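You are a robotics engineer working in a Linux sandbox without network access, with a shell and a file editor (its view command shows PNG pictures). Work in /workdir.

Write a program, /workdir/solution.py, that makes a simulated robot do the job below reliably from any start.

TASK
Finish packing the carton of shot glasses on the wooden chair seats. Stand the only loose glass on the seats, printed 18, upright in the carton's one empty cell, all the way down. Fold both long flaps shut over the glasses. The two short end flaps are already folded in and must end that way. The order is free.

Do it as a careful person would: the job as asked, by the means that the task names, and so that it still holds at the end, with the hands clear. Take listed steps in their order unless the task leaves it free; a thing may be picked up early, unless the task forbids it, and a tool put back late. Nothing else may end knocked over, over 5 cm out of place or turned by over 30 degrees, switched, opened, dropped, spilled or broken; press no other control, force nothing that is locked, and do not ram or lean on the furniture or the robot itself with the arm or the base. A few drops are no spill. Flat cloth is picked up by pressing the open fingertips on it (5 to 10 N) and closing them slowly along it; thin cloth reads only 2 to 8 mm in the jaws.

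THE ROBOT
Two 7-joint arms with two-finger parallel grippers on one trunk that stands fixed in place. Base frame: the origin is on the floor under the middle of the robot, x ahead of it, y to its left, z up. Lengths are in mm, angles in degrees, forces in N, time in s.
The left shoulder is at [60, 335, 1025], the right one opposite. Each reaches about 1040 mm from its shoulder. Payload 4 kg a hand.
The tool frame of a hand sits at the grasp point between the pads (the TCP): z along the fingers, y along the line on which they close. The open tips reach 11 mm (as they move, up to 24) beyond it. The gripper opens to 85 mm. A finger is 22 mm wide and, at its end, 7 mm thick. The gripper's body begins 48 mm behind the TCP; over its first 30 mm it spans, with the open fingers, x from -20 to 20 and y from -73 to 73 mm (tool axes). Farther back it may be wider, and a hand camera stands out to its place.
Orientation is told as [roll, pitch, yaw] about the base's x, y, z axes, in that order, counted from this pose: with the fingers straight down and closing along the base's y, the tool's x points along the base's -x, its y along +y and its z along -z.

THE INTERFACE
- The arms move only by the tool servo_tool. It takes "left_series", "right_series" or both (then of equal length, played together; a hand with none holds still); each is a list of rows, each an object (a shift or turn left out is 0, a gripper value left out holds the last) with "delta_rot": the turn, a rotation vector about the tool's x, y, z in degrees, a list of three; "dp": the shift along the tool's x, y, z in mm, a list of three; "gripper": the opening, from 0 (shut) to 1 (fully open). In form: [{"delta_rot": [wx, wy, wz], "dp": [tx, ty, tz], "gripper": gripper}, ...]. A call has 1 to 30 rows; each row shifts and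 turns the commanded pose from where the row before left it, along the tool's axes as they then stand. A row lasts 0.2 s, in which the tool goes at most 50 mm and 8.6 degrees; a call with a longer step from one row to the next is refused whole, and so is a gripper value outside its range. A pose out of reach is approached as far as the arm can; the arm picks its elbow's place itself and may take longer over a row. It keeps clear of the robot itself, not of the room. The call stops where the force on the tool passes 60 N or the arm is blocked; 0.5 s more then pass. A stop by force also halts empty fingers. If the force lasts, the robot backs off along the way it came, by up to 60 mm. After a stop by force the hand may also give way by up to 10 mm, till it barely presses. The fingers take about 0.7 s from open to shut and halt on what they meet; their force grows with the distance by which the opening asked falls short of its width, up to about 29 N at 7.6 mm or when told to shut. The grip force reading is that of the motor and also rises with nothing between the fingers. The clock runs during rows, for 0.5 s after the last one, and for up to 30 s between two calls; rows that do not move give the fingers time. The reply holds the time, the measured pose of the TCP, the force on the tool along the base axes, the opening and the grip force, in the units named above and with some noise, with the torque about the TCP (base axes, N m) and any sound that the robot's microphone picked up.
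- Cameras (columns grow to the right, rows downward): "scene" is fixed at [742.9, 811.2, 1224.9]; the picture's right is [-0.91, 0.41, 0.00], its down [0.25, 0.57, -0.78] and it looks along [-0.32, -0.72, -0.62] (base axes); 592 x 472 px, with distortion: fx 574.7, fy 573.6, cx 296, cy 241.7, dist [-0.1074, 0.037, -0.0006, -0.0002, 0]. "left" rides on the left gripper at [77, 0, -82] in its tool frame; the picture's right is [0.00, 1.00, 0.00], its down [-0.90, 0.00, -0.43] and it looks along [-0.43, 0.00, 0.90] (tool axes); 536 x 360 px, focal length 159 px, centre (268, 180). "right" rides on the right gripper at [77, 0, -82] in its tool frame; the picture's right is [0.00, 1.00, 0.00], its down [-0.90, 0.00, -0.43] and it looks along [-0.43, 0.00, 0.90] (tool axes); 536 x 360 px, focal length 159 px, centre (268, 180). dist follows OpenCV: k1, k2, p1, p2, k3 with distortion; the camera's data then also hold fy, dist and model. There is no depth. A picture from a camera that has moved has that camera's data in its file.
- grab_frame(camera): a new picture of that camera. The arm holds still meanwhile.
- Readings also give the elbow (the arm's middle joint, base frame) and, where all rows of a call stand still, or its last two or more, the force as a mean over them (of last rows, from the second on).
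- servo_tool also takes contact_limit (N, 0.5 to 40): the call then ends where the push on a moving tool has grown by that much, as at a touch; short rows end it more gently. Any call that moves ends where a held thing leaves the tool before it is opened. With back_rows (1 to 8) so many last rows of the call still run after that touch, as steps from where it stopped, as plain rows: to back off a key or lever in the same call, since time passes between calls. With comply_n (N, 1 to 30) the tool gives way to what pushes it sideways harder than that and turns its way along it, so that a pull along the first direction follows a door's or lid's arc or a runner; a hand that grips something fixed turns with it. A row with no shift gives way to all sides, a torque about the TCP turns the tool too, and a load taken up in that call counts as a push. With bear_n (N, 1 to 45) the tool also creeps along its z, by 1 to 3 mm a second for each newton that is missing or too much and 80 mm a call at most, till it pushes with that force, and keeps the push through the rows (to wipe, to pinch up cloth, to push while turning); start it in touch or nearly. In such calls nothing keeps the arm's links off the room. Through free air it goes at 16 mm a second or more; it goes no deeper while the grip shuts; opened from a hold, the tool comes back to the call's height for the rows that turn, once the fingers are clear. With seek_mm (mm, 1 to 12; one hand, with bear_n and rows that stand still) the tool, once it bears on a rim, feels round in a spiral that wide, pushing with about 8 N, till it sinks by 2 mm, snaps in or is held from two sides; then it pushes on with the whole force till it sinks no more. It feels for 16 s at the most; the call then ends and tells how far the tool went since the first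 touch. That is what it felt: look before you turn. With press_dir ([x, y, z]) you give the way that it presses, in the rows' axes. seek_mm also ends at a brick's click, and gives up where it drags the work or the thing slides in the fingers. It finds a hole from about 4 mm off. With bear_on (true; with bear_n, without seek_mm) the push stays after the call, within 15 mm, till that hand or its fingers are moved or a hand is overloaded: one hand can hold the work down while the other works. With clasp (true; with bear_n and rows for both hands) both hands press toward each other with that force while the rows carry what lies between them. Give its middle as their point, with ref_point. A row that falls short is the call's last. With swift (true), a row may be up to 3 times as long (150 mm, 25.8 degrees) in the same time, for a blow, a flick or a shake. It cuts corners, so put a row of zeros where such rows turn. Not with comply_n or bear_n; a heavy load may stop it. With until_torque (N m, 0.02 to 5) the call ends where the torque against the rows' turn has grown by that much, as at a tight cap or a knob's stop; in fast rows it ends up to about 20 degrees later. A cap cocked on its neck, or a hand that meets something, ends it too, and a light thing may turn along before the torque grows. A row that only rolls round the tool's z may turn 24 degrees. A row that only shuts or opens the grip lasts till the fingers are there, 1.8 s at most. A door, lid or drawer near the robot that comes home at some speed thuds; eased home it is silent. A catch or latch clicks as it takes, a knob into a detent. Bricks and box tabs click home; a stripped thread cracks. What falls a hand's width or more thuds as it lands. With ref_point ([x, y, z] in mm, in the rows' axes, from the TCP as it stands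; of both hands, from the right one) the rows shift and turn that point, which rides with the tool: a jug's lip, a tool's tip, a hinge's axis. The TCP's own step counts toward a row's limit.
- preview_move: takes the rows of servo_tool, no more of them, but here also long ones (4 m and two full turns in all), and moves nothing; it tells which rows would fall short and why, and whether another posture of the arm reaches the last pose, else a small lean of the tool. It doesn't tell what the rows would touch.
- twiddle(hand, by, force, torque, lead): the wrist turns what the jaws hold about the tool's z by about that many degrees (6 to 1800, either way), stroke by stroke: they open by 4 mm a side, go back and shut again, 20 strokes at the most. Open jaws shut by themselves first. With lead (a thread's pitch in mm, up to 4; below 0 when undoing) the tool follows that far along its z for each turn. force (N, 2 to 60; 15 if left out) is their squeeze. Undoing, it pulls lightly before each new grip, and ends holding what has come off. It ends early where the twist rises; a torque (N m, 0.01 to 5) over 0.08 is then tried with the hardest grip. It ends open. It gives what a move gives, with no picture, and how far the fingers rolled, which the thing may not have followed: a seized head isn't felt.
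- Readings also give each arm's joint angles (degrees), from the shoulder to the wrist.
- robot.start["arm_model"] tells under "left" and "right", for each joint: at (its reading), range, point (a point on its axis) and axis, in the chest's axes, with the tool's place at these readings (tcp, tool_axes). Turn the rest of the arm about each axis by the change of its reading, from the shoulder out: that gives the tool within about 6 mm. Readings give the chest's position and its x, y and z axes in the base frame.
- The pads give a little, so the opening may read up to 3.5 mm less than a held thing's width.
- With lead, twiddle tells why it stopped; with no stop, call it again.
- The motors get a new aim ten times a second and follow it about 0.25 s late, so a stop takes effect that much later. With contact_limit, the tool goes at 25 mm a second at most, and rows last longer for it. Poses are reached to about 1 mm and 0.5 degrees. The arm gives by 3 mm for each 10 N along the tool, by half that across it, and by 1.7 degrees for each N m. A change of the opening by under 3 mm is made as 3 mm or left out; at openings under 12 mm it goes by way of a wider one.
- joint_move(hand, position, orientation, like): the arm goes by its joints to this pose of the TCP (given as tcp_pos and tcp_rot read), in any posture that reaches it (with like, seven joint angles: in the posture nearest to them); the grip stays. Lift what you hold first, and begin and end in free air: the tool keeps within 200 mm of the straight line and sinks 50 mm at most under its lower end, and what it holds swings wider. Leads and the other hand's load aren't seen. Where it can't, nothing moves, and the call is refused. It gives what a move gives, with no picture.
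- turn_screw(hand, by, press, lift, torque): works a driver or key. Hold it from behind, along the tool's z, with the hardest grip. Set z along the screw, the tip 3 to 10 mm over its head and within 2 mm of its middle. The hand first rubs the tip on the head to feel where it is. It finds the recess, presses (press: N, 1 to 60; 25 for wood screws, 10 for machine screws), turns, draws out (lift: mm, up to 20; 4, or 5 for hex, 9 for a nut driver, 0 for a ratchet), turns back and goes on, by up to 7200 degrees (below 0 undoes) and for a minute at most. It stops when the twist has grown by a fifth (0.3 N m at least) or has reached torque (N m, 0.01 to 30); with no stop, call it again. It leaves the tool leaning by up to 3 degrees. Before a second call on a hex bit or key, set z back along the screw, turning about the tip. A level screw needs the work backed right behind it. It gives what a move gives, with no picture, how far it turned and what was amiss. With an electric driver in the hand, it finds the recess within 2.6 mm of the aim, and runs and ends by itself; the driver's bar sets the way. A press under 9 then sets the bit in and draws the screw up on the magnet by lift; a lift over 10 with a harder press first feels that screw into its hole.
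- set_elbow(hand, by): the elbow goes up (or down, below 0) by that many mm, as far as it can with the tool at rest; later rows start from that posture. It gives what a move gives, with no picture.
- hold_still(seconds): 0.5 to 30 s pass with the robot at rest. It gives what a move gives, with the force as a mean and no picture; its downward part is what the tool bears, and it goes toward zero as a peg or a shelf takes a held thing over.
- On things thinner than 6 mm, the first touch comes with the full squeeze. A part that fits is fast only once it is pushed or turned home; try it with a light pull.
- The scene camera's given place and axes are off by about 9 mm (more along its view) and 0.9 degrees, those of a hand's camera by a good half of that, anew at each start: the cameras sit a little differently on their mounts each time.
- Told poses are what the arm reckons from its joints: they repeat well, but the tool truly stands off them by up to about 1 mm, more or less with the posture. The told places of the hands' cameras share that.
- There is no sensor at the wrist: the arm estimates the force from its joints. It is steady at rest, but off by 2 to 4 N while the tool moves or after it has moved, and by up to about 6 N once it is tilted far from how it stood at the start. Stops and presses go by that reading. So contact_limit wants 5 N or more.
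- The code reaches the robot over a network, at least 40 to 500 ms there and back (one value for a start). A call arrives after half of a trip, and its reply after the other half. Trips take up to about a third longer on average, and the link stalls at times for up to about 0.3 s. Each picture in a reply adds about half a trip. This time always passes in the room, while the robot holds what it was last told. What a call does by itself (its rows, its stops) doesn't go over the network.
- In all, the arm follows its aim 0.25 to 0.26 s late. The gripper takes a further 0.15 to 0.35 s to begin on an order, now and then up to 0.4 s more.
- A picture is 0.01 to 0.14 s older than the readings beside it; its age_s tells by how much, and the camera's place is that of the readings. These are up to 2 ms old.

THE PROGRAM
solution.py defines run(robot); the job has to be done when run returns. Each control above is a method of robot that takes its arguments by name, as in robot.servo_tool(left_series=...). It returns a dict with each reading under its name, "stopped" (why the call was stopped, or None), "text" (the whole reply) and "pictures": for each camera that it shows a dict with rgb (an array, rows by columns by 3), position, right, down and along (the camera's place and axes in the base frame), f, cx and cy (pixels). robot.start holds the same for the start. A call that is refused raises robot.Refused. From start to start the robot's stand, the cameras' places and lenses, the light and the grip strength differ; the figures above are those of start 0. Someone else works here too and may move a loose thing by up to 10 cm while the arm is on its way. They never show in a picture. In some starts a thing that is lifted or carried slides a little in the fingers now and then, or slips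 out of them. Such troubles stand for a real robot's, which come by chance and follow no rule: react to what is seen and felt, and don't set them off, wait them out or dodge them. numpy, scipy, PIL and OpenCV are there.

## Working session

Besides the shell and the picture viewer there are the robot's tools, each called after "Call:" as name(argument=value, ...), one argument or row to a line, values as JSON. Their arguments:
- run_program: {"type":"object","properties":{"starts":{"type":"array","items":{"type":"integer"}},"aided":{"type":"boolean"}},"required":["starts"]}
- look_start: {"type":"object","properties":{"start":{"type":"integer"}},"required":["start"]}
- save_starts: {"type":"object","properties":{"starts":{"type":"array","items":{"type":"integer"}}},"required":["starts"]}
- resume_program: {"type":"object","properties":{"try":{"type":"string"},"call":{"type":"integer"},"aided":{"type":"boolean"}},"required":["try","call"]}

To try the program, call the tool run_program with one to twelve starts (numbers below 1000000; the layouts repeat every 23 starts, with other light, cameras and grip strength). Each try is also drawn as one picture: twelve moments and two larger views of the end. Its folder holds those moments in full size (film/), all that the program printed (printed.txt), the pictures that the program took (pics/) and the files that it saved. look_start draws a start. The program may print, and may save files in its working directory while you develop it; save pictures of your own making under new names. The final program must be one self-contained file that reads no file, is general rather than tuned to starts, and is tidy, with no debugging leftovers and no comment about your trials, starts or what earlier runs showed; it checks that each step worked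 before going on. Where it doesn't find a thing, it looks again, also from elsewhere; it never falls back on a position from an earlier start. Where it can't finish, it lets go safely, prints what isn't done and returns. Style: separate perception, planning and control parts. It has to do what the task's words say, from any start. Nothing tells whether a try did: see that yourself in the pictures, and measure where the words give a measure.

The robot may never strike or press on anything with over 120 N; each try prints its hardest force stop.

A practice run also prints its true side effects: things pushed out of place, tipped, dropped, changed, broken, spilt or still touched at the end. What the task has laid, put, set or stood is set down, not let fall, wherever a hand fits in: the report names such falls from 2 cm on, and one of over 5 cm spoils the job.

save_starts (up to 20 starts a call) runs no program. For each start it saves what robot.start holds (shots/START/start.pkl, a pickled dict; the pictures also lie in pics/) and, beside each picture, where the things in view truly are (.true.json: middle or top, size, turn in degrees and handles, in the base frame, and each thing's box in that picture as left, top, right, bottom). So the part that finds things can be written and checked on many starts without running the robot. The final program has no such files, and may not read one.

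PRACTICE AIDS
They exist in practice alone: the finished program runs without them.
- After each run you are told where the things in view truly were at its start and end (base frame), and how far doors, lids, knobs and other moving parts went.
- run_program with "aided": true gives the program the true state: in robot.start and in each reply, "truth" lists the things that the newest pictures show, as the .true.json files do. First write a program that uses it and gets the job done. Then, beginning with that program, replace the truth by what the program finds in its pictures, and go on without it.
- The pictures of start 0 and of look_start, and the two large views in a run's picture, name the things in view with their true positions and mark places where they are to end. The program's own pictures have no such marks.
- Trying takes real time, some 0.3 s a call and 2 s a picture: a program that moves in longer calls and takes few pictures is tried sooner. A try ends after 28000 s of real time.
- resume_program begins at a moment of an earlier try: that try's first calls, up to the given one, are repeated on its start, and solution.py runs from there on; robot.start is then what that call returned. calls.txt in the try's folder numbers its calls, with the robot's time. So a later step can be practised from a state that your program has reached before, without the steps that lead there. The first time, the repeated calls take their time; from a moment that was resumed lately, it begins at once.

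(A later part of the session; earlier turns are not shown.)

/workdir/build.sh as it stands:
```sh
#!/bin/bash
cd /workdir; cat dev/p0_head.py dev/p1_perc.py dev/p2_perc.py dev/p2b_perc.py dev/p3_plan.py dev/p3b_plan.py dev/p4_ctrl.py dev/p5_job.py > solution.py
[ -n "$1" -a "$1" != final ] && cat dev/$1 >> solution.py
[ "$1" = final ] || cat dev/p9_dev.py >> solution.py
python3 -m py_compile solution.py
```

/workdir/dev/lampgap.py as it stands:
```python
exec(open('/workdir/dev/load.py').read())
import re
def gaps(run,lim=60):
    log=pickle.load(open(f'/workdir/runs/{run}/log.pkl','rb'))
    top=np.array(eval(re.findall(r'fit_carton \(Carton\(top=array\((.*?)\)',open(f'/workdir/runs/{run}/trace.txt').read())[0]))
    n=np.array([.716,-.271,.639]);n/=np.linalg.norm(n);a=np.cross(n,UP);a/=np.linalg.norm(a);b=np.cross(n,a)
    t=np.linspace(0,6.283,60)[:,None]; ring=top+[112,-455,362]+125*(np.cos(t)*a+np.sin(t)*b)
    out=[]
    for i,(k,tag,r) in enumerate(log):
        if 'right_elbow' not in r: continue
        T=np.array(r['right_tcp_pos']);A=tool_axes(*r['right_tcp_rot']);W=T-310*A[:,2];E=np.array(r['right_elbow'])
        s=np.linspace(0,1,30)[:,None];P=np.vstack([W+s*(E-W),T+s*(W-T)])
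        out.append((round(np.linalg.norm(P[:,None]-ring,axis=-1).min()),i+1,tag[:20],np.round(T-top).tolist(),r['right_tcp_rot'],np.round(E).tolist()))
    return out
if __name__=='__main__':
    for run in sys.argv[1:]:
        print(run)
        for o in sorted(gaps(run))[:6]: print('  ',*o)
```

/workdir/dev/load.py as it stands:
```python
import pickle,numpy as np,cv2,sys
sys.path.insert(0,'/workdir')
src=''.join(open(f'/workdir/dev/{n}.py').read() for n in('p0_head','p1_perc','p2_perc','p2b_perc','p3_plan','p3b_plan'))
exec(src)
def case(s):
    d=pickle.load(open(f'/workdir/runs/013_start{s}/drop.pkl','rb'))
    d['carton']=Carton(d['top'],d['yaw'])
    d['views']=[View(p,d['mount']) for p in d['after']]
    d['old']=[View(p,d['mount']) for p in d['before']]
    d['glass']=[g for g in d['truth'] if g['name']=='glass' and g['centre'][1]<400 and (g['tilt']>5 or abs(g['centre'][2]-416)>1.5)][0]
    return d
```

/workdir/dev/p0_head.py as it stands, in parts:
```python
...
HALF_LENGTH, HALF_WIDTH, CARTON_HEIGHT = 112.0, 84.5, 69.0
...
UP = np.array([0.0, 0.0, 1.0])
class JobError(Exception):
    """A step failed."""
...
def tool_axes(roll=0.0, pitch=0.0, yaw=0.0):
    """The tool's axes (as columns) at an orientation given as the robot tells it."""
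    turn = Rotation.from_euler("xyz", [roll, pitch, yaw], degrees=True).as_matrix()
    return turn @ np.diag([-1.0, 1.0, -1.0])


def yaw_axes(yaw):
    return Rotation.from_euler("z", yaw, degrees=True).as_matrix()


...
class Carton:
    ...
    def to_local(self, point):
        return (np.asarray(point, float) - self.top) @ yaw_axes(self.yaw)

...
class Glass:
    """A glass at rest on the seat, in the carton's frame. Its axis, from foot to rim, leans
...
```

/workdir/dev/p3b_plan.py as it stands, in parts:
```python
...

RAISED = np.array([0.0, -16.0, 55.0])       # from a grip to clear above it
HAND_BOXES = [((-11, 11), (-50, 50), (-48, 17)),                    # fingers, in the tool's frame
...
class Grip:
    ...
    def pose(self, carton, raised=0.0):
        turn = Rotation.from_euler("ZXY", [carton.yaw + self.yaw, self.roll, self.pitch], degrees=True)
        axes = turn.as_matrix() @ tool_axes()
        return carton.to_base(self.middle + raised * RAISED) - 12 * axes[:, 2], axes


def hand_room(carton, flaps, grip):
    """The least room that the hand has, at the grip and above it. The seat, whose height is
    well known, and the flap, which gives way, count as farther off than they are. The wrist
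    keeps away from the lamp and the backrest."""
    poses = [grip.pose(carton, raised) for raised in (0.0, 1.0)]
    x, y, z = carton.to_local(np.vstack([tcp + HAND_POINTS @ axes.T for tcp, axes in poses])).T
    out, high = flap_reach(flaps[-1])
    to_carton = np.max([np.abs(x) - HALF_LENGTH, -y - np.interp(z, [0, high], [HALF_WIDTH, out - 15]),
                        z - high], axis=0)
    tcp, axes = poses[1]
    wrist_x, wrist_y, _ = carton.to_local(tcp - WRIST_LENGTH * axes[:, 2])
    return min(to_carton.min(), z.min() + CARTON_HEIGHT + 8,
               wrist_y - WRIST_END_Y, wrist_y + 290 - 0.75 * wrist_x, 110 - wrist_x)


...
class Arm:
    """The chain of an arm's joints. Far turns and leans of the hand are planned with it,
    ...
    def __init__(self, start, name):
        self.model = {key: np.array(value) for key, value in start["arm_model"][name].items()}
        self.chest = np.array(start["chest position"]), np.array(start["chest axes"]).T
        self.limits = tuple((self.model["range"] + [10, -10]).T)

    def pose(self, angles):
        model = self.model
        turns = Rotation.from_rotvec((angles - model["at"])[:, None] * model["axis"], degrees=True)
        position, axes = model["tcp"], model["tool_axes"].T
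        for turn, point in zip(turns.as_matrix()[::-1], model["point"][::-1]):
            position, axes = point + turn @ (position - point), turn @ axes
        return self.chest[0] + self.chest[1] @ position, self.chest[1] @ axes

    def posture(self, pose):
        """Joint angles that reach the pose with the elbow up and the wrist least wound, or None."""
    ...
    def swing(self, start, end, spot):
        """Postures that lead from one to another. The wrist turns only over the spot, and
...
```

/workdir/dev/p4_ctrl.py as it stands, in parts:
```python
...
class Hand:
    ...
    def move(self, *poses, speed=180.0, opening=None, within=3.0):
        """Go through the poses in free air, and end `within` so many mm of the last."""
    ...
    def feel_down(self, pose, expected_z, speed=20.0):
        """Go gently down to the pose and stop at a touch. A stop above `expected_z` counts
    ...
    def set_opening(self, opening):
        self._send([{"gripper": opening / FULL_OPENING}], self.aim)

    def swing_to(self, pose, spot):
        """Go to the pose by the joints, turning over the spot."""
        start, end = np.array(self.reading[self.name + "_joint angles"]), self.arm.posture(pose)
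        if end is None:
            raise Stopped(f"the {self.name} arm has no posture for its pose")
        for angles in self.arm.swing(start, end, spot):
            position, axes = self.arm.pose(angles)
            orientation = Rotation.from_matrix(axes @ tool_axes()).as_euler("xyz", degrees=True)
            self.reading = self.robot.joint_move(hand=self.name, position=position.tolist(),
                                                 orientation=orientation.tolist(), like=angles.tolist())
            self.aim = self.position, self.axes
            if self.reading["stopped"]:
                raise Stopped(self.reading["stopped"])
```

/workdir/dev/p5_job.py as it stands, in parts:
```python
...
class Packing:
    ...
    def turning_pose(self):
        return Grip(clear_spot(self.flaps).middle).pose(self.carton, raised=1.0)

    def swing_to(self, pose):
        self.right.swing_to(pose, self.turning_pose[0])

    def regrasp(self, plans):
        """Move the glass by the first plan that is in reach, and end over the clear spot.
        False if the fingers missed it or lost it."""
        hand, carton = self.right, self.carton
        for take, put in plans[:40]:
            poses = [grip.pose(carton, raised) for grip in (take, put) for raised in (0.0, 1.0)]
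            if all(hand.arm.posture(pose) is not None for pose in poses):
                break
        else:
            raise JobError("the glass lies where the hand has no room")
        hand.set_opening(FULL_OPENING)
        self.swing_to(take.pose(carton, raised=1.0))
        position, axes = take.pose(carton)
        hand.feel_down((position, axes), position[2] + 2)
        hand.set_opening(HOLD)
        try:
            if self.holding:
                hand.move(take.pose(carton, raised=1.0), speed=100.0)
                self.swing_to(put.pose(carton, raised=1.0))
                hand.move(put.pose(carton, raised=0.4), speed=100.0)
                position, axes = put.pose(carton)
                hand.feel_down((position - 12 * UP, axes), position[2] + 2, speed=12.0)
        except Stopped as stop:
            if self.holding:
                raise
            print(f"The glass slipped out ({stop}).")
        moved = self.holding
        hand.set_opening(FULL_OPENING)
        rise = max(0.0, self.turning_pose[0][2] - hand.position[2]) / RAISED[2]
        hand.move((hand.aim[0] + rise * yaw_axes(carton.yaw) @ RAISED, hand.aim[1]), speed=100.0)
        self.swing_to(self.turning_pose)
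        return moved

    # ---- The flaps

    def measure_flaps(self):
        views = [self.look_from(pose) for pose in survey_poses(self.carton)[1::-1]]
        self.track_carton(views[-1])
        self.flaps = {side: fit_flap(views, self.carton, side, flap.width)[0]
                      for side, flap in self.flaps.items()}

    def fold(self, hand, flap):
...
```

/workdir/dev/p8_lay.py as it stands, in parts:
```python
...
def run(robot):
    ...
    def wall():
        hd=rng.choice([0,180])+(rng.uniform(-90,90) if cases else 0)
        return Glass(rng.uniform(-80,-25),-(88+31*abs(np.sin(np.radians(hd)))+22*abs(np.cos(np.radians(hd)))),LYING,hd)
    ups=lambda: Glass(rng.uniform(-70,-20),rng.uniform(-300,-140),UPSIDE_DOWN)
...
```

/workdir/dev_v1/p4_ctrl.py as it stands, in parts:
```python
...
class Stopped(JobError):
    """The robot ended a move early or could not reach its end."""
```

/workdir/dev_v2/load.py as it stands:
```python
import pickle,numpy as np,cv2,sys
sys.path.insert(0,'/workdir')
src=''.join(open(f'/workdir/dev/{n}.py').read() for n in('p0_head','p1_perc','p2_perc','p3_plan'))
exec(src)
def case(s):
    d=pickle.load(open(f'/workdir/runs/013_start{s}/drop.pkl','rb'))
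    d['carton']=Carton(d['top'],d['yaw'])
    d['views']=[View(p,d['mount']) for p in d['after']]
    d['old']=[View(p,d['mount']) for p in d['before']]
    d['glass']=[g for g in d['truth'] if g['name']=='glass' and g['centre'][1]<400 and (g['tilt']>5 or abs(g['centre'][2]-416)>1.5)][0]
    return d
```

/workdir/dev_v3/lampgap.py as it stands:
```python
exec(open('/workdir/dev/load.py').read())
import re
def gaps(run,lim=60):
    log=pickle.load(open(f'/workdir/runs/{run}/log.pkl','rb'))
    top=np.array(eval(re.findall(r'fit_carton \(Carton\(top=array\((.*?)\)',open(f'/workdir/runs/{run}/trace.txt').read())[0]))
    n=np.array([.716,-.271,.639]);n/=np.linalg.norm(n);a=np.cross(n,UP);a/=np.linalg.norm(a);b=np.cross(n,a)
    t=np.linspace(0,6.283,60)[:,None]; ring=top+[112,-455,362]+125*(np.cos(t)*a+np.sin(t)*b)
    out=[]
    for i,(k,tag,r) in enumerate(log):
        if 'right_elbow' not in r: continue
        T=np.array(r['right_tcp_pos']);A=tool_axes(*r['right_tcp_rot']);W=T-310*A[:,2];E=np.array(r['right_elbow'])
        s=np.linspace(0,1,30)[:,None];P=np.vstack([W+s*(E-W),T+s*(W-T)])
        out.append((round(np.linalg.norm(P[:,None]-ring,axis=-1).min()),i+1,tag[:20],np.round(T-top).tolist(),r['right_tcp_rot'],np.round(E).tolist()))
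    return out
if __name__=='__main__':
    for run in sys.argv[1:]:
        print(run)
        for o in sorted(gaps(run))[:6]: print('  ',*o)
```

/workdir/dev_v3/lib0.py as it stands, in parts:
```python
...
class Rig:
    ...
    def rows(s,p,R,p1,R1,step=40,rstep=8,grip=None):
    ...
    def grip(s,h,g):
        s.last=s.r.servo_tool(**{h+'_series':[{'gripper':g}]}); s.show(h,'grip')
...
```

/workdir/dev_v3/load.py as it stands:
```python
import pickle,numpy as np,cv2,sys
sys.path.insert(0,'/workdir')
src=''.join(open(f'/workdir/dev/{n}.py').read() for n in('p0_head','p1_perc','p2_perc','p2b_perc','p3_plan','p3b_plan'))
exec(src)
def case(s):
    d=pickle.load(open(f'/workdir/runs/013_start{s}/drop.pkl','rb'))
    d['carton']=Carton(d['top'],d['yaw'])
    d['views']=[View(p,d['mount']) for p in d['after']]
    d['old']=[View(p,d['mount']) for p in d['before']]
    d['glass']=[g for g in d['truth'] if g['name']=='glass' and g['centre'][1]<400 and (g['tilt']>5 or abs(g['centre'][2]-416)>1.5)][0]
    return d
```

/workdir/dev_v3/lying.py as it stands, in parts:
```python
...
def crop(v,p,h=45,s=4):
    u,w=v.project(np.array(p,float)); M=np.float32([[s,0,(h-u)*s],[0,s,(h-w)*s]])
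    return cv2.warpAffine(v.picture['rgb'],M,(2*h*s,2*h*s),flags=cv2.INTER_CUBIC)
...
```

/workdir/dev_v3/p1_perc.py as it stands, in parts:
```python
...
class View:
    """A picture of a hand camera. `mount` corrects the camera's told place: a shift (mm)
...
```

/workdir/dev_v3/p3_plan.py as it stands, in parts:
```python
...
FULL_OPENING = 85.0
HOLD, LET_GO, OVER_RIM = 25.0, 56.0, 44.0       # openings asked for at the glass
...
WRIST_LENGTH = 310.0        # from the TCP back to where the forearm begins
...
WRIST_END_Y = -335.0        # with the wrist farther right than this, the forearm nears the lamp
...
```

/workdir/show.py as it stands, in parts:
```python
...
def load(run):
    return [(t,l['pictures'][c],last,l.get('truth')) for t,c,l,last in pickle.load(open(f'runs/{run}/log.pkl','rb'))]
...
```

Call:
run_program(
  starts=[4,12],
  aided=true,
)

```text
start 4: the program crashed; ended at 648 s after 283 calls; force stops 0; side effects: none; picture: runs/029_start4/film.png
truly, at the start (base frame, mm): glass middle [440.0, -200.0, 413.0], turned 180.0 degrees; carton B second row middle cell top [463.0, 120.0, 385.0], turned 180.0 degrees; carton b wide flap middle [490.0, 18.0, 499.0], turned to 112.0 degrees (shut 0.0, open 170.0); carton b narrow flap middle [490.0, 216.0, 483.0], turned to 112.0 degrees (shut 0.0, open 170.0); ring light head middle [602.0, -335.0, 813.0], turned to 0.0 degrees (shut -55.0, open 8.0); smallest bag pack middle [683.0, 325.0, 438.0]; short bag pack middle [670.0, 320.0, 422.0], turned -94.0 degrees; medium bag pack middle [660.0, 317.0, 406.0], turned -88.0 degrees; long bag pack middle [656.0, 315.0, 390.0], turned -92.0 degrees; right wooden chair middle [610.0, -239.0, 495.0], turned 178.0 degrees; left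 wooden chair middle [628.0, 184.0, 495.0], turned 178.0 degrees; ring light middle [628.0, -309.0, 556.0], turned 180.0 degrees; glass middle [518.0, 175.0, 416.0], turned -109.0 degrees; glass middle [573.0, 175.0, 416.0], turned 33.0 degrees; glass middle [463.0, 175.0, 416.0], turned 37.0 degrees; carton b far dust flap middle [581.0, 120.0, 450.0], turned to -0.0 degrees (shut 0.0, open 125.0)
truly, at the end (base frame, mm): glass middle [446.0, -162.0, 406.0], turned -93.0 degrees; carton B second row middle cell top [463.0, 120.0, 385.0], turned 180.0 degrees; carton b wide flap middle [490.0, 18.0, 499.0], turned to 112.1 degrees (shut 0.0, open 170.0); carton b narrow flap middle [490.0, 216.0, 483.0], turned to 112.0 degrees (shut 0.0, open 170.0); ring light power button middle [584.0, -322.0, 406.0], slid to -0.0 (shut 0.0, open 2.0); right wooden chair middle [610.0, -239.0, 495.0], turned 178.0 degrees; glass middle [463.0, 65.0, 416.0], turned -173.0 degrees; glass middle [408.0, 65.0, 416.0], turned -18.0 degrees; ring light middle [628.0, -309.0, 556.0], turned 180.0 degrees; glass middle [518.0, 65.0, 416.0], turned -115.0 degrees; glass middle [573.0, 65.0, 416.0], turned -33.0 degrees; carton b near dust flap middle [399.0, 120.0, 450.0], turned to -0.0 degrees (shut 0.0, open 125.0); glass middle [408.0, 120.0, 416.0], turned -144.0 degrees; divider middle [490.0, 120.0, 413.0], turned 180.0 degrees; carton middle [490.0, 120.0, 416.0], turned 180.0 degrees; glass middle [518.0, 120.0, 416.0], turned -118.0 degrees
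truly, parts that move: carton b wide flap turns from 0 (shut) to 170 (open) degrees: 112 at the start, 112 to 112.1 on the way, 112.1 at the end; carton b narrow flap turns from 0 (shut) to 170 (open) degrees: 112 at the start, 112 to 112 on the way, 112 at the end; ring light head turns from -55 (shut) to 8 (open) degrees: 0 at the start, 0 to 0 on the way, 0 at the end; carton b far dust flap turns from 0 (shut) to 125 (open) degrees: -0 at the start, -0 to -0 on the way, -0 at the end; carton b near dust flap turns from 0 (shut) to 125 (open) degrees: -0 at the start, -0 to -0 on the way, -0 at the end; ring light power button slides from 0 (shut) to 2 (open) mm: -0 at the start, -0 to -0 on the way, -0 at the end
-54 -110 88.0 180 [ -55. -112.  -45.] 88
-33 -118 88.0 -18 [ -32. -123.  -45.] 88
-51 -118 88.0 164 [ -51. -117.  -45.] 88
Traceback (most recent call last):
  File "solution.py", line 1365, in run
    try: _run(Spy())
         ~~~~^^^^^^^
  File "solution.py", line 1327, in run
    go(ups); shoot(); go(ups); shoot()
    ~~^^^^^
  File "solution.py", line 1309, in go
    if not job.regrasp(P): raise JobError('lost')
           ~~~~~~~~~~~^^^
  File "solution.py", line 1355, in w
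    r=fn(*a,**k)
  File "solution.py", line 1185, in regrasp
    self.swing_to(take.pose(carton, raised=1.0))
    ~~~~~~~~~~~~~^^^^^^^^^^^^^^^^^^^^^^^^^^^^^^^
  File "solution.py", line 1172, in swing_to
    self.right.swing_to(pose, self.turning_pose[0])
    ~~~~~~~~~~~~~~~~~~~^^^^^^^^^^^^^^^^^^^^^^^^^^^^
  File "solution.py", line 905, in swing_to
    self.reading = self.robot.joint_move(hand=self.name, position=position.tolist(),
                   ~~~~~~~~~~~~~~~~~~~~~^^^^^^^^^^^^^^^^^^^^^^^^^^^^^^^^^^^^^^^^^^^^
  File "solution.py", line 1341, in call
    r=getattr(robot,n)(**kw)
Refused: it found no way there; nothing moved

start 12: the program ran to its end; ended at 217 s after 103 calls; force stops 0; side effects: none; picture: runs/029_start12/film.png
truly, at the start (base frame, mm): glass middle [440.0, -200.0, 413.0], turned 180.0 degrees; carton B second row middle cell top [463.0, 120.0, 385.0], turned 180.0 degrees; carton b wide flap middle [490.0, 18.0, 499.0], turned to 112.0 degrees (shut 0.0, open 170.0); carton b narrow flap middle [490.0, 216.0, 483.0], turned to 112.0 degrees (shut 0.0, open 170.0); ring light head middle [602.0, -335.0, 813.0], turned to 0.0 degrees (shut -55.0, open 8.0); right wooden chair middle [610.0, -239.0, 495.0], turned 178.0 degrees; ring light middle [628.0, -309.0, 556.0], turned 180.0 degrees; glass middle [595.0, 650.0, 781.0], turned -85.0 degrees; glass middle [665.0, 650.0, 781.0], turned -73.0 degrees; ring light power button middle [584.0, -322.0, 406.0], slid to -0.0 (shut 0.0, open 2.0); glass middle [573.0, 65.0, 416.0], turned -33.0 degrees; carton b far dust flap middle [581.0, 120.0, 450.0], turned to -0.0 degrees (shut 0.0, open 125.0); glass middle [518.0, 65.0, 416.0], turned -115.0 degrees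; smallest bag pack middle [683.0, 325.0, 438.0]; glass middle [463.0, 65.0, 416.0], turned -173.0 degrees; carton b near dust flap middle [399.0, 120.0, 450.0], turned to -0.0 degrees (shut 0.0, open 125.0)
truly, at the end (base frame, mm): glass middle [455.0, 8.0, 406.0], turned 84.0 degrees; carton b wide flap middle [490.0, 18.0, 499.0], turned to 112.0 degrees (shut 0.0, open 170.0); carton b narrow flap middle [490.0, 216.0, 483.0], turned to 112.0 degrees (shut 0.0, open 170.0); glass middle [463.0, 65.0, 416.0], turned -173.0 degrees; glass middle [408.0, 65.0, 416.0], turned -18.0 degrees; glass middle [518.0, 65.0, 416.0], turned -115.0 degrees; glass middle [573.0, 65.0, 416.0], turned -33.0 degrees; carton b near dust flap middle [399.0, 120.0, 450.0], turned to -0.0 degrees (shut 0.0, open 125.0); glass middle [408.0, 120.0, 416.0], turned -144.0 degrees; divider middle [490.0, 120.0, 413.0], turned 180.0 degrees; carton middle [490.0, 120.0, 416.0], turned 180.0 degrees; glass middle [518.0, 120.0, 416.0], turned -118.0 degrees; carton b far dust flap middle [581.0, 120.0, 450.0], turned to -0.0 degrees (shut 0.0, open 125.0); glass middle [573.0, 120.0, 416.0], turned 96.0 degrees; right wooden chair middle [610.0, -239.0, 495.0], turned 178.0 degrees; glass middle [463.0, 175.0, 416.0], turned 37.0 degrees
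truly, parts that move: carton b wide flap turns from 0 (shut) to 170 (open) degrees: 112 at the start, 112 to 112 on the way, 112 at the end; carton b narrow flap turns from 0 (shut) to 170 (open) degrees: 112 at the start, 112 to 112 on the way, 112 at the end; ring light head turns from -55 (shut) to 8 (open) degrees: 0 at the start, 0 to 0 on the way, 0 at the end; ring light power button slides from 0 (shut) to 2 (open) mm: -0 at the start, -0 to -0 on the way, -0 at the end; carton b far dust flap turns from 0 (shut) to 125 (open) degrees: -0 at the start, -0 to -0 on the way, -0 at the end; carton b near dust flap turns from 0 (shut) to 125 (open) degrees: -0 at the start, -0 to -0 on the way, -0 at the end
-34 -110 88.0 180 [ -35. -112.  -45.] 88
ERR the glass lies where the hand has no room
```

```bash
cd /workdir; tail -n 8 runs/029_start4/trace.txt | cut -c1-260; python3 dev/lampgap.py 029_start4 029_start12 | cut -c1-170; python3 - <<'E'
import re,numpy as np
for run in('029_start4','029_start12'):
  for l in open(f'/workdir/runs/{run}/trace.txt'):
    if ' JM ' in l:
        a=[np.array(x.replace(',',' ').split(),float) for x in re.findall(r'\[(.*?)\]',l)]
        d=np.abs(a[3]-a[4]).max()
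        if d>12: print(run,l.split()[0],a[3],a[4])
E
```

```text
   = regrasp True
276 set_opening<regrasp<w<go 632.7 r [444.8, -178.4, 479.5] [0.0, -0.1, -0.1] F [-0.1, 1.6, -0.4] o 85.1 0.1  []
277 JM swing_to<swing_to<regrasp<w<go 634.1 [439.5, -135.6, 483.2] [ 439. -136.  483.] [8.0, 1.0, -0.3] [ 21.  79.   0. 101.  76.  -8.  82.] [ 21.  79.   0. 101.  77.  -8.  82.] o 85.1 
278 JM swing_to<swing_to<regrasp<w<go 640.8 [486.6, -190.7, 482.5] [ 487. -191.  483.] [-3.9, 7.0, 133.6] [ 22.  79.   0. 101. -38.  -8. -30.] [ 21.  79.   0. 101. -38.  -8. -29.] o 85.1 
279 JM swing_to<swing_to<regrasp<w<go 642.5 [476.4, -188.3, 479.7] [ 476. -188.  480.] [-4.4, 17.0, 141.5] [ 28.  82.   0. 106. -38. -23. -29.] [ 28.  82.  -0. 106. -38. -23. -29.] o 85.1 
280 JM swing_to<swing_to<regrasp<w<go 644.2 [466.0, -186.7, 476.6] [ 466. -186.  477.] [-4.2, 27.4, 150.2] [ 35.  86.   0. 110. -38. -39. -30.] [ 35.  86.  -0. 110. -38. -38. -29.] o 85.1 
281 JM swing_to<swing_to<regrasp<w<go 645.9 [456.1, -183.5, 473.9] [ 456. -183.  474.] [-3.2, 36.6, 159.8] [ 41.  92.  -0. 112. -38. -54. -29.] [ 41.  92.  -0. 112. -38. -54. -29.] o 85.1 
282 JM swing_to<swing_to<regrasp<w<go 647.5 [445.5, -181.0, 470.9] [ 446. -181.  471.] [-1.7, 45.1, 169.8] [ 46. 100.  -0. 113. -38. -68. -30.] [ 46. 100.  -1. 113. -38. -69. -29.] o 85.1 
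029_start4
   121 62 move<regrasp<w<go [-54.0, -138.0, 29.0] [-0.1, -35.8, 90.0] [459.0, -198.0, 1044.0]
   121 109 move<regrasp<w<go [-55.0, -136.0, 20.0] [-0.3, -36.1, 89.9] [459.0, -197.0, 1034.0]
   122 106 swing_to<swing_to<re [-55.0, -135.0, 20.0] [0.1, -35.9, 90.1] [459.0, -196.0, 1035.0]
   123 58 swing_to<swing_to<re [-54.0, -133.0, 20.0] [-0.1, -35.9, 90.0] [458.0, -194.0, 1035.0]
   124 63 swing_to<swing_to<re [-48.0, -196.0, 31.0] [-0.6, -22.1, 91.6] [455.0, -198.0, 1082.0]
   125 19 move<<module> [-50.0, -319.0, 24.0] [-0.1, 0.0, 0.0] [451.0, -192.0, 1098.0]
029_start12
   78 1 move<survey [96.0, -263.0, 273.0] [0.0, 0.0, 0.0] [425.0, -322.0, 1235.0]
   110 64 move<regrasp<w<go [-35.0, -137.0, 29.0] [-0.1, -35.8, 90.0] [462.0, -206.0, 1045.0]
   111 58 swing_to<swing_to<re [-34.0, -134.0, 20.0] [0.0, -36.1, 90.3] [461.0, -202.0, 1036.0]
   116 59 move<regrasp<w<go [-34.0, -123.0, -14.0] [0.1, -36.2, 90.3] [458.0, -197.0, 1002.0]
   118 57 swing_to<swing_to<re [-40.0, -194.0, 25.0] [0.3, -22.0, 90.9] [456.0, -198.0, 1078.0]
   118 60 feel_down<regrasp<w< [-34.0, -119.0, -33.0] [0.1, -36.1, 90.3] [456.0, -195.0, 982.0]
```

```bash
cd /workdir; tail -3 runs/029_start4/calls.txt; cat > dev/p8_jm.py <<'E'


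# DEV ONLY: probe of joint_move
def run(robot):
    np.set_printoptions(suppress=True)
    st=dict(robot.start)
    if 'arm_model' not in st: st['arm_model']=MODEL
    arm=Arm(st,'right')
    cur=np.array(st['right_tcp_pos']),tool_axes(*st['right_tcp_rot'])
    for x,y,yaw,pitch in [(435,-180,180,54),(440,-180,180,48),(440,-180,180,42),(440,-180,0,-48),(440,-180,0,-54),(440,-180,135,48),(440,-180,135,54),(440,-180,-45,-48),(490,-230,180,54),(490,-230,180,60),(420,-100,180,45),(420,-250,180,45)]:
      for z in (470,415):
        a=tool_axes(0,pitch,yaw); p=np.array([x,y,z],float); q=arm.posture((p,a))
        row={"dp":(cur[1].T@(p-cur[0])).tolist(),"delta_rot":Rotation.from_matrix(cur[1].T@a).as_rotvec(degrees=True).tolist()}
        print(x,y,z,yaw,pitch,(p-310*a[:,2]).round(),None if q is None else q.round(),robot.preview_move(right_series=[row])['text'][:230].replace('\n',' | '))
E
python3 - <<'E'
import pickle
st=pickle.load(open('/workdir/shots/4/start.pkl','rb'))
open('/workdir/dev/p8_jm.py','a').write('MODEL='+repr(st['arm_model'])+'\n')
E
./build.sh p8_jm.py
```

```text
280 644.2 s joint_move
281 645.9 s joint_move
282 647.5 s joint_move
```

Call:
resume_program(
  try="029_start4",
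  call=282,
  aided=true,
)

```text
start 4: the program ran to its end; ended at 656 s after 24 calls; force stops 0; side effects: none; picture: runs/030_start4/film.png
truly, at the start (base frame, mm): glass middle [440.0, -200.0, 413.0], turned 180.0 degrees; carton B second row middle cell top [463.0, 120.0, 385.0], turned 180.0 degrees; carton b wide flap middle [490.0, 18.0, 499.0], turned to 112.0 degrees (shut 0.0, open 170.0); carton b narrow flap middle [490.0, 216.0, 483.0], turned to 112.0 degrees (shut 0.0, open 170.0); ring light head middle [602.0, -335.0, 813.0], turned to 0.0 degrees (shut -55.0, open 8.0); smallest bag pack middle [683.0, 325.0, 438.0]; short bag pack middle [670.0, 320.0, 422.0], turned -94.0 degrees; medium bag pack middle [660.0, 317.0, 406.0], turned -88.0 degrees; long bag pack middle [656.0, 315.0, 390.0], turned -92.0 degrees; right wooden chair middle [610.0, -239.0, 495.0], turned 178.0 degrees; left wooden chair middle [628.0, 184.0, 495.0], turned 178.0 degrees; ring light middle [628.0, -309.0, 556.0], turned 180.0 degrees; glass middle [518.0, 175.0, 416.0], turned -109.0 degrees; glass middle [573.0, 175.0, 416.0], turned 33.0 degrees; glass middle [463.0, 175.0, 416.0], turned 37.0 degrees; carton b far dust flap middle [581.0, 120.0, 450.0], turned to -0.0 degrees (shut 0.0, open 125.0)
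truly, at the end (base frame, mm): glass middle [446.0, -162.0, 406.0], turned -93.0 degrees; carton B second row middle cell top [463.0, 120.0, 385.0], turned 180.0 degrees; carton b wide flap middle [490.0, 18.0, 499.0], turned to 112.1 degrees (shut 0.0, open 170.0); carton b narrow flap middle [490.0, 216.0, 483.0], turned to 112.0 degrees (shut 0.0, open 170.0); ring light power button middle [584.0, -322.0, 406.0], slid to -0.0 (shut 0.0, open 2.0); right wooden chair middle [610.0, -239.0, 495.0], turned 178.0 degrees; glass middle [463.0, 65.0, 416.0], turned -173.0 degrees; glass middle [408.0, 65.0, 416.0], turned -18.0 degrees; ring light middle [628.0, -309.0, 556.0], turned 180.0 degrees; glass middle [518.0, 65.0, 416.0], turned -115.0 degrees; glass middle [573.0, 65.0, 416.0], turned -33.0 degrees; carton b near dust flap middle [399.0, 120.0, 450.0], turned to -0.0 degrees (shut 0.0, open 125.0); glass middle [408.0, 120.0, 416.0], turned -144.0 degrees; divider middle [490.0, 120.0, 413.0], turned 180.0 degrees; carton middle [490.0, 120.0, 416.0], turned 180.0 degrees; glass middle [518.0, 120.0, 416.0], turned -118.0 degrees
truly, parts that move: carton b wide flap turns from 0 (shut) to 170 (open) degrees: 112 at the start, 112 to 112.1 on the way, 112.1 at the end; carton b narrow flap turns from 0 (shut) to 170 (open) degrees: 112 at the start, 112 to 112 on the way, 112 at the end; ring light head turns from -55 (shut) to 8 (open) degrees: 0 at the start, 0 to 0.2 on the way, 0.2 at the end; carton b far dust flap turns from 0 (shut) to 125 (open) degrees: -0 at the start, -0 to -0 on the way, -0 at the end; carton b near dust flap turns from 0 (shut) to 125 (open) degrees: -0 at the start, -0 to -0 on the way, -0 at the end; ring light power button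 slides from 0 (shut) to 2 (open) mm: -0 at the start, -0 to -0 on the way, -0 at the end
435 -180 470 180 54 [ 184. -180.  652.] [ 49. 109.  -1. 112. -38. -85. -29.] every row is in reach
435 -180 415 180 54 [ 184. -180.  597.] [ 49. 115.  -1. 102. -38. -82. -26.] every row is in reach
440 -180 470 180 48 [ 210. -180.  677.] [ 44. 104.  -1. 115. -32. -79. -26.] every row is in reach
440 -180 415 180 48 [ 210. -180.  622.] [ 44. 110.  -1. 105. -32. -77. -24.] every row is in reach
440 -180 470 180 42 [ 233. -180.  700.] [ 40. 100.  -0. 116. -27. -73. -23.] every row is in reach
440 -180 415 180 42 [ 233. -180.  645.] [ 40. 106.  -0. 107. -27. -71. -22.] every row is in reach
440 -180 470 0 -48 [ 210. -180.  677.] [ 45. 104.   0. 114. 148.  79. -27.] every row is in reach
440 -180 415 0 -48 [ 210. -180.  622.] [ 45. 110.   0. 105. 147.  76. -25.] every row is in reach
440 -180 470 0 -54 [ 189. -180.  652.] [ 50. 108.   0. 112. 142.  83. -30.] every row is in reach
440 -180 415 0 -54 [ 189. -180.  597.] [ 50. 114.   1. 102. 141.  80. -28.] every row is in reach
440 -180 470 135 48 [277. -17. 677.] [ 54.  95.  -1.  92. -93. -48. -10.] every row is in reach
440 -180 415 135 48 [277. -17. 622.] [ 54. 102.  -1.  83. -94. -48.  -8.] every row is in reach
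440 -180 470 135 54 [263.  -3. 652.] [ 57.  98.  -1.  88. -98. -54.  -7.] every row is in reach
440 -180 415 135 54 [263.  -3. 597.] [ 57. 106.  -1.  78. -99. -54.  -5.] every row is in reach
440 -180 470 -45 -48 [277. -17. 677.] [56. 95.  1. 92. 86. 46. -9.] every row is in reach
440 -180 415 -45 -48 [277. -17. 622.] [ 56. 102.   1.  83.  84.  46.  -7.] every row is in reach
490 -230 470 180 54 [ 239. -230.  652.] [ 28. 108.  -0. 111. -23. -89. -17.] every row is in reach
490 -230 415 180 54 [ 239. -230.  597.] [ 28. 114.  -0. 101. -23. -86. -15.] every row is in reach
490 -230 470 180 60 [ 222. -230.  625.] [ 30. 112.  -1. 107. -26. -95. -18.] every row is in reach
490 -230 415 180 60 [ 222. -230.  570.] None every row is in reach
420 -100 470 180 45 [ 201. -100.  689.] [ 58.  98.  -0. 110. -42. -64. -26.] every row is in reach
420 -100 415 180 45 [ 201. -100.  634.] [ 58. 105.  -0. 101. -43. -62. -24.] every row is in reach
420 -250 470 180 45 [ 201. -250.  689.] [ 28. 108.  -1. 121. -20. -91. -21.] every row is in reach
420 -250 415 180 45 [ 201. -250.  634.] [ 28. 114.  -1. 111. -20. -87. -19.] every row is in reach
```

```bash
cd /workdir; python3 - <<'E'
p=open('/workdir/dev/p8_jm.py').read()
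i=p.index("    for x,y,yaw,pitch in"); j=p.index('MODEL={')
p=p[:i]+'''    print(st['right_joint angles'])
    for x,y,z,yaw,pitch in [(435,-180,467,180,54),(435,-180,490,180,54),(490,-230,470,180,54),(440,-180,470,180,48),(440,-180,470,180,51),(460,-180,470,180,54),(440,-180,470,180,42),(420,-250,470,180,45),(420,-100,470,180,45),(440,-180,470,135,48),(440,-180,470,135,54),(440,-180,470,135,60)]:
        a=tool_axes(0,pitch,yaw); p=np.array([x,y,z],float); q=arm.posture((p,a))
        try:
            r=robot.joint_move(hand='right',position=p.tolist(),orientation=[0,pitch,yaw],like=q.tolist()); s=np.round(r['right_joint angles']),r['time_s']
        except robot.Refused as e: s=e
        print(x,y,z,yaw,pitch,(p-310*a[:,2]).round(),q.round(),s)
'''+p[j:]
open('/workdir/dev/p8_jm.py','w').write(p)
E
./build.sh p8_jm.py
```

```text
(no output)
```

Call:
resume_program(
  try="029_start4",
  call=282,
  aided=true,
)

```text
start 4: the program ran to its end; ended at 664 s after 12 calls; force stops 0; side effects: none; picture: runs/031_start4/film.png
truly, at the start (base frame, mm): glass middle [440.0, -200.0, 413.0], turned 180.0 degrees; carton B second row middle cell top [463.0, 120.0, 385.0], turned 180.0 degrees; carton b wide flap middle [490.0, 18.0, 499.0], turned to 112.0 degrees (shut 0.0, open 170.0); carton b narrow flap middle [490.0, 216.0, 483.0], turned to 112.0 degrees (shut 0.0, open 170.0); ring light head middle [602.0, -335.0, 813.0], turned to 0.0 degrees (shut -55.0, open 8.0); smallest bag pack middle [683.0, 325.0, 438.0]; short bag pack middle [670.0, 320.0, 422.0], turned -94.0 degrees; medium bag pack middle [660.0, 317.0, 406.0], turned -88.0 degrees; long bag pack middle [656.0, 315.0, 390.0], turned -92.0 degrees; right wooden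 chair middle [610.0, -239.0, 495.0], turned 178.0 degrees; left wooden chair middle [628.0, 184.0, 495.0], turned 178.0 degrees; ring light middle [628.0, -309.0, 556.0], turned 180.0 degrees; glass middle [518.0, 175.0, 416.0], turned -109.0 degrees; glass middle [573.0, 175.0, 416.0], turned 33.0 degrees; glass middle [463.0, 175.0, 416.0], turned 37.0 degrees; carton b far dust flap middle [581.0, 120.0, 450.0], turned to -0.0 degrees (shut 0.0, open 125.0)
truly, at the end (base frame, mm): glass middle [446.0, -162.0, 406.0], turned -93.0 degrees; carton b wide flap middle [490.0, 18.0, 499.0], turned to 112.1 degrees (shut 0.0, open 170.0); carton b narrow flap middle [490.0, 216.0, 483.0], turned to 112.0 degrees (shut 0.0, open 170.0); ring light power button middle [584.0, -322.0, 406.0], slid to -0.0 (shut 0.0, open 2.0); right wooden chair middle [610.0, -239.0, 495.0], turned 178.0 degrees; glass middle [463.0, 65.0, 416.0], turned -173.0 degrees; glass middle [408.0, 65.0, 416.0], turned -18.0 degrees; glass middle [518.0, 65.0, 416.0], turned -115.0 degrees; ring light middle [628.0, -309.0, 556.0], turned 180.0 degrees; glass middle [573.0, 65.0, 416.0], turned -33.0 degrees; carton b near dust flap middle [399.0, 120.0, 450.0], turned to -0.0 degrees (shut 0.0, open 125.0); glass middle [408.0, 120.0, 416.0], turned -144.0 degrees; divider middle [490.0, 120.0, 413.0], turned 180.0 degrees; carton middle [490.0, 120.0, 416.0], turned 180.0 degrees; glass middle [518.0, 120.0, 416.0], turned -118.0 degrees; carton b far dust flap middle [581.0, 120.0, 450.0], turned to -0.0 degrees (shut 0.0, open 125.0)
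truly, parts that move: carton b wide flap turns from 0 (shut) to 170 (open) degrees: 112 at the start, 112 to 112.1 on the way, 112.1 at the end; carton b narrow flap turns from 0 (shut) to 170 (open) degrees: 112 at the start, 112 to 112 on the way, 112 at the end; ring light head turns from -55 (shut) to 8 (open) degrees: 0 at the start, 0 to 0 on the way, 0 at the end; carton b far dust flap turns from 0 (shut) to 125 (open) degrees: -0 at the start, -0 to -0 on the way, -0 at the end; ring light power button slides from 0 (shut) to 2 (open) mm: -0 at the start, -0 to -0 on the way, -0 at the end; carton b near dust flap turns from 0 (shut) to 125 (open) degrees: -0 at the start, -0 to -0 on the way, -0 at the end
[46.2, 99.7, -0.2, 113.0, -38.2, -68.4, -29.5]
435 -180 467 180 54 [ 184. -180.  649.] [ 49. 109.  -1. 111. -38. -84. -29.] it found no way there; nothing moved
435 -180 490 180 54 [ 184. -180.  672.] [ 49. 106.  -1. 115. -38. -85. -30.] it found no way there; nothing moved
490 -230 470 180 54 [ 239. -230.  652.] [ 28. 108.  -0. 111. -23. -89. -17.] (array([ 28., 108.,  -0., 111., -23., -89., -17.]), 650.3)
440 -180 470 180 48 [ 210. -180.  677.] [ 44. 104.  -1. 115. -32. -79. -26.] (array([ 44., 104.,  -0., 115., -32., -79., -26.]), 652.0)
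440 -180 470 180 51 [ 199. -180.  665.] [ 46. 106.  -1. 113. -35. -82. -27.] (array([ 46., 106.,  -1., 113., -34., -82., -27.]), 653.2)
460 -180 470 180 54 [ 209. -180.  652.] [ 44. 107.  -1. 110. -35. -84. -25.] (array([ 44., 107.,  -0., 110., -35., -84., -25.]), 654.4)
440 -180 470 180 42 [ 233. -180.  700.] [ 40. 100.  -0. 116. -27. -73. -23.] (array([ 40., 100.,  -0., 116., -28., -73., -23.]), 656.0)
420 -250 470 180 45 [ 201. -250.  689.] [ 28. 108.  -1. 121. -20. -91. -21.] it found no way there; nothing moved
420 -100 470 180 45 [ 201. -100.  689.] [ 58.  98.  -0. 110. -42. -64. -26.] it found no way there; nothing moved
440 -180 470 135 48 [277. -17. 677.] [ 54.  95.  -1.  92. -93. -48. -10.] (array([ 54.,  95.,  -1.,  92., -93., -48., -10.]), 661.0)
440 -180 470 135 54 [263.  -3. 652.] [ 57.  98.  -1.  88. -98. -54.  -7.] (array([ 57.,  98.,  -1.,  87., -98., -54.,  -7.]), 662.3)
440 -180 470 135 60 [250.  10. 625.] [  60.  102.   -1.   82. -102.  -60.   -5.] (array([  60.,  102.,   -1.,   82., -102.,  -60.,   -5.]), 663.6)
```

```bash
cd /workdir; cat > dev/t_gap.py <<'E'
exec(open('/workdir/dev/load.py').read())
np.set_printoptions(suppress=True,linewidth=200)
st=pickle.load(open('/workdir/shots/4/start.pkl','rb')); arm=Arm(st,'right')
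n=np.array([.716,-.271,.639]);n/=np.linalg.norm(n);a=np.cross(n,UP);a/=np.linalg.norm(a);b=np.cross(n,a)
t=np.linspace(0,6.283,60)[:,None]
S=np.array([60,-335,1025.])
m=arm.model; L1=np.linalg.norm(m['point'][3]-m['point'][1]); L2=np.linalg.norm(m['point'][5]-m['point'][3]); print(L1,L2,np.linalg.norm(m['tcp']-m['point'][5]))
def elbow(W):
    d=W-S; D=np.linalg.norm(d); u=d/D; x=(L1**2-L2**2+D*D)/(2*D); h=np.sqrt(max(L1**2-x*x,0)); v=UP-u*u[2]; v/=np.linalg.norm(v); return S+x*u+h*v
for lean in (0,25,36,46):
  print('lean',lean,'(rows: wrist y, columns: wrist x)',list(range(-200,161,40)))
  for wy in range(-460,-219,30):
    row=[]
    for wx in range(-200,161,40):
      g=[]
      for top in([540,70,451.],[490,120,451.],[540,120,451.]):
       for dz in(0,55):
        top=np.array(top); ring=top+[112,-455,362]+125*(np.cos(t)*a+np.sin(t)*b)
        W=top+[wx,wy,-45+dz+322*np.cos(np.radians(lean))]; E=elbow(W); s=np.linspace(0,1,30)[:,None]
        P=np.vstack([W+s*(E-W),E+s*(S-E)]); g.append(np.linalg.norm(P[:,None]-ring,axis=-1).min())
      row.append(min(g))
    print(wy,np.round(row))
E
python3 dev/t_gap.py
```

```text
420.7684161150882 314.4843875298104 309.50006462034867
lean 0 (rows: wrist y, columns: wrist x) [-200, -160, -120, -80, -40, 0, 40, 80, 120, 160]
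-460 [76. 80. 76. 65. 50. 33. 10.  2.  4.  6.]
-430 [85. 87. 82. 71. 57. 40. 18.  8.  3.  3.]
-400 [110. 106.  97.  84.  68.  51.  28.   8.   7.   3.]
-370 [144. 131. 117. 101.  84.  65.  42.  20.   1.  13.]
-340 [175. 160. 141. 122. 103.  82.  58.  36.  16.   4.]
-310 [204. 188. 166. 144. 123. 100.  77.  55.  35.  18.]
-280 [233. 213. 191. 167. 145. 120.  97.  76.  57.  44.]
-250 [262. 239. 216. 190. 166. 142. 119.  99.  82.  69.]
-220 [289. 263. 239. 213. 188. 164. 142. 123. 107.  94.]
lean 25 (rows: wrist y, columns: wrist x) [-200, -160, -120, -80, -40, 0, 40, 80, 120, 160]
-460 [63. 68. 66. 59. 47. 33. 12.  7.  4.  6.]
-430 [73. 76. 73. 65. 54. 40. 20.  4. 10. 13.]
-400 [100.  96.  89.  78.  66.  51.  31.  13.   6.  13.]
-370 [136. 123. 111.  97.  83.  65.  45.  26.  11.   5.]
-340 [167. 154. 136. 119. 102.  82.  61.  42.  25.  13.]
-310 [197. 183. 163. 142. 123. 101.  80.  60.  42.  27.]
-280 [229. 210. 189. 166. 145. 122. 100.  80.  62.  48.]
-250 [259. 236. 215. 190. 166. 143. 122. 102.  85.  71.]
-220 [287. 262. 239. 213. 188. 165. 144. 125. 108.  94.]
lean 36 (rows: wrist y, columns: wrist x) [-200, -160, -120, -80, -40, 0, 40, 80, 120, 160]
-460 [53. 58. 59. 54. 46. 33. 17.  5.  9. 12.]
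-430 [65. 66. 66. 61. 53. 40. 24. 10.  2.  4.]
-400 [93. 88. 83. 75. 65. 51. 35. 21. 10.  7.]
-370 [130. 117. 106.  94.  82.  66.  49.  34.  22.  17.]
-340 [161. 150. 132. 117. 102.  83.  66.  49.  36.  28.]
-310 [192. 180. 160. 141. 123. 103.  84.  66.  52.  42.]
-280 [225. 207. 187. 165. 145. 123. 104.  86.  70.  59.]
-250 [256. 234. 214. 190. 167. 145. 125. 106.  91.  79.]
-220 [286. 261. 238. 213. 189. 167. 146. 128. 112. 100.]
lean 46 (rows: wrist y, columns: wrist x) [-200, -160, -120, -80, -40, 0, 40, 80, 120, 160]
-460 [57. 53. 53. 52. 46. 35. 23. 14. 10. 15.]
-430 [68. 63. 61. 59. 53. 42. 31. 21. 17. 23.]
-400 [96. 85. 78. 73. 65. 53. 41. 31. 26. 30.]
-370 [131. 114. 103.  93.  82.  68.  55.  44.  37.  40.]
-340 [159. 147. 130. 117. 102.  86.  71.  59.  51.  52.]
-310 [190. 177. 159. 141. 123. 105.  89.  76.  66.  66.]
-280 [222. 205. 187. 166. 145. 126. 109.  94.  83.  81.]
-250 [255. 233. 214. 190. 168. 148. 129. 114. 102.  99.]
-220 [285. 261. 238. 213. 190. 169. 151. 134. 122. 119.]
```

```bash
cd /workdir; python3 - <<'E'
p=open('dev/p3b_plan.py').read()
p=p.replace('''    well known, and the flap, which gives way, count as farther off than they are. The wrist
    keeps away from the lamp and the backrest."""''','''    well known, and the flap, which gives way, count as farther off than they are. The wrist
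    keeps away from the trunk, the lamp and the backrest."""''')
p=p.replace('''    tcp, axes = poses[1]
    wrist_x, wrist_y, _ = carton.to_local(tcp - WRIST_LENGTH * axes[:, 2])
    return min(to_carton.min(), z.min() + CARTON_HEIGHT + 8,
               wrist_y - WRIST_END_Y, wrist_y + 290 - 0.75 * wrist_x, 110 - wrist_x)''','''    wrist = poses[1][0] - WRIST_LENGTH * poses[1][1][:, 2]
    wrist_x, wrist_y, _ = carton.to_local(wrist)
    return min(to_carton.min(), z.min() + CARTON_HEIGHT + 8, wrist[0] - TRUNK_X,
               wrist_y + 380, wrist_y + 325 - 0.75 * wrist_x, 110 - wrist_x)''')
p=p.replace('''RAISED = np''','''TRUNK_X = 202.0                             # the wrist comes no nearer to the robot
RAISED = np''')
open('dev/p3b_plan.py','w').write(p)

p=open('dev/p4_ctrl.py').read()
i=p.index('    def swing_to')
p=p[:i]+'''    def swing_to(self, pose, spot):
        """Go to the pose by the joints, turning over the spot. False if there is no way."""
        start, end = np.array(self.reading[self.name + "_joint angles"]), self.arm.posture(pose)
        if end is None:
            return False
        for angles in self.arm.swing(start, end, spot):
            position, axes = self.arm.pose(angles)
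            orientation = Rotation.from_matrix(axes @ tool_axes()).as_euler("xyz", degrees=True)
            try:
                self.reading = self.robot.joint_move(hand=self.name, position=position.tolist(),
                                                     orientation=orientation.tolist(), like=angles.tolist())
            except self.robot.Refused:
                return False
            self.aim = self.position, self.axes
            if self.reading["stopped"]:
                raise Stopped(self.reading["stopped"])
        return True


'''
open('dev/p4_ctrl.py','w').write(p)

p=open('dev/p5_job.py').read()
i=p.index('    def swing_to(self'); j=p.index('    # ---- The flaps')
p=p[:i]+'''    def swing_to(self, pose):
        return self.right.swing_to(pose, self.turning_pose[0])

    def lower_to(self, grip, beyond=0.0):
        """Swing to above the grip and go down to it, or `beyond` it till a touch. False if
        the arm finds no way there."""
        position, axes = grip.pose(self.carton)
        if not self.swing_to(grip.pose(self.carton, raised=1.0)):
            return False
        self.right.feel_down((position - beyond * UP, axes), position[2] + 2, speed=15.0)
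        return True

    def regrasp(self, plans):
        """Move the glass by the first plan that is in reach, and end over the clear spot.
        False if the fingers missed it, lost it or had to put it back."""
        hand, carton = self.right, self.carton
        for take, put in plans[:40]:
            poses = [grip.pose(carton, raised) for grip in (take, put) for raised in (0.0, 1.0)]
            if all(hand.arm.posture(pose) is not None for pose in poses):
                break
        else:
            raise JobError("the glass lies where the hand has no room")
        hand.set_opening(FULL_OPENING)
        if self.lower_to(take):
            hand.set_opening(HOLD)
        moved = False
        try:
            if self.holding:
                hand.move(take.pose(carton, raised=1.0), speed=100.0)
                moved = self.lower_to(put, beyond=12.0)
                if not moved and not self.lower_to(take, beyond=12.0):
                    raise Stopped("the arm finds no way to put the glass down")
        except Stopped as stop:
            if self.holding:
                raise
            print(f"The glass slipped out ({stop}).")
        hand.set_opening(FULL_OPENING)
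        rise = max(0.0, self.turning_pose[0][2] - hand.position[2]) / RAISED[2]
        hand.move((hand.aim[0] + rise * yaw_axes(carton.yaw) @ RAISED, hand.aim[1]), speed=100.0)
        if not self.swing_to(self.turning_pose):
            raise Stopped("the arm finds no way back")
        return moved

'''+p[j:]
open('dev/p5_job.py','w').write(p)
p=open('dev/p8_lay.py').read()
p=p.replace("return Glass(rng.uniform(-80,-25),-(88+","return Glass(rng.uniform(-80,-25),-(85+")
open('dev/p8_lay.py','w').write(p)
E
./build.sh p8_lay.py
cat > dev/lay2.py <<'E'
exec(open('/workdir/dev/sets.py').read())
def load_lay2():
    S=[]
    for f in sorted(glob.glob('/workdir/runs/*/lay2.pkl')):
        for i,d in enumerate(pickle.load(open(f,'rb'))):
            d['name']=f.split('/')[-2]+'_%d'%i; d['carton']=Carton(d['top'],d['yaw']); d['views']=[View(p,d['mount']) for p in d['pics']]
            d['p']=d['carton'].to_local(d['truth']['centre']); S.append(d)
    return S
if __name__=='__main__' and sys.argv[1:2]==['show']:
    S=load_lay2(); rows=[]
    for i,d in enumerate(S): print(i,d['name'],np.round(d['p']),d['truth']['tilt'],round(d['heading']))
    for i in map(int,sys.argv[2:]):
        d=S[i]; rows.append(np.hstack([crop(v,d['truth']['centre'],40,2) for v in d['views']]))
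    cv2.imwrite('/workdir/v/crops.png',np.vstack(rows)[...,::-1])
E
python3 dev/lay2.py show 0 1 2 3 4 5 6
```

```text
0 025_start13_0 [ -66. -112.  -45.] 88 0
1 025_start15_0 [ -48. -110.  -45.] 88 0
2 025_start18_0 [ -66. -108.  -46.] 88 180
3 026_start12_0 [ -52. -110.  -46.] 88 180
4 026_start12_1 [ -44. -143.  -46.] 89 -28
5 026_start12_2 [ -74. -119.  -47.] 88 90
6 026_start19_0 [ -78. -111.  -44.] 88 0
7 026_start19_1 [ -55. -110.  -44.] 88 -8
8 026_start19_2 [ -54. -128.  -44.] 88 57
9 026_start19_3 [ -53. -192.  -37.] 180 0
10 026_start19_4 [ -41. -237.  -37.] 180 0
11 026_start4_0 [ -55. -114.  -45.] 88 180
12 026_start9_0 [ -55. -115.  -45.] 88 180
13 026_start9_1 [ -74. -122.  -45.] 88 81
14 026_start9_2 [ -48. -119.  -45.] 88 -10
15 026_start9_3 [ -38. -205.  -38.] 180 0
16 026_start9_4 [ -65. -261.  -38.] 180 0
17 029_start12_0 [ -35. -112.  -45.] 88 180
```

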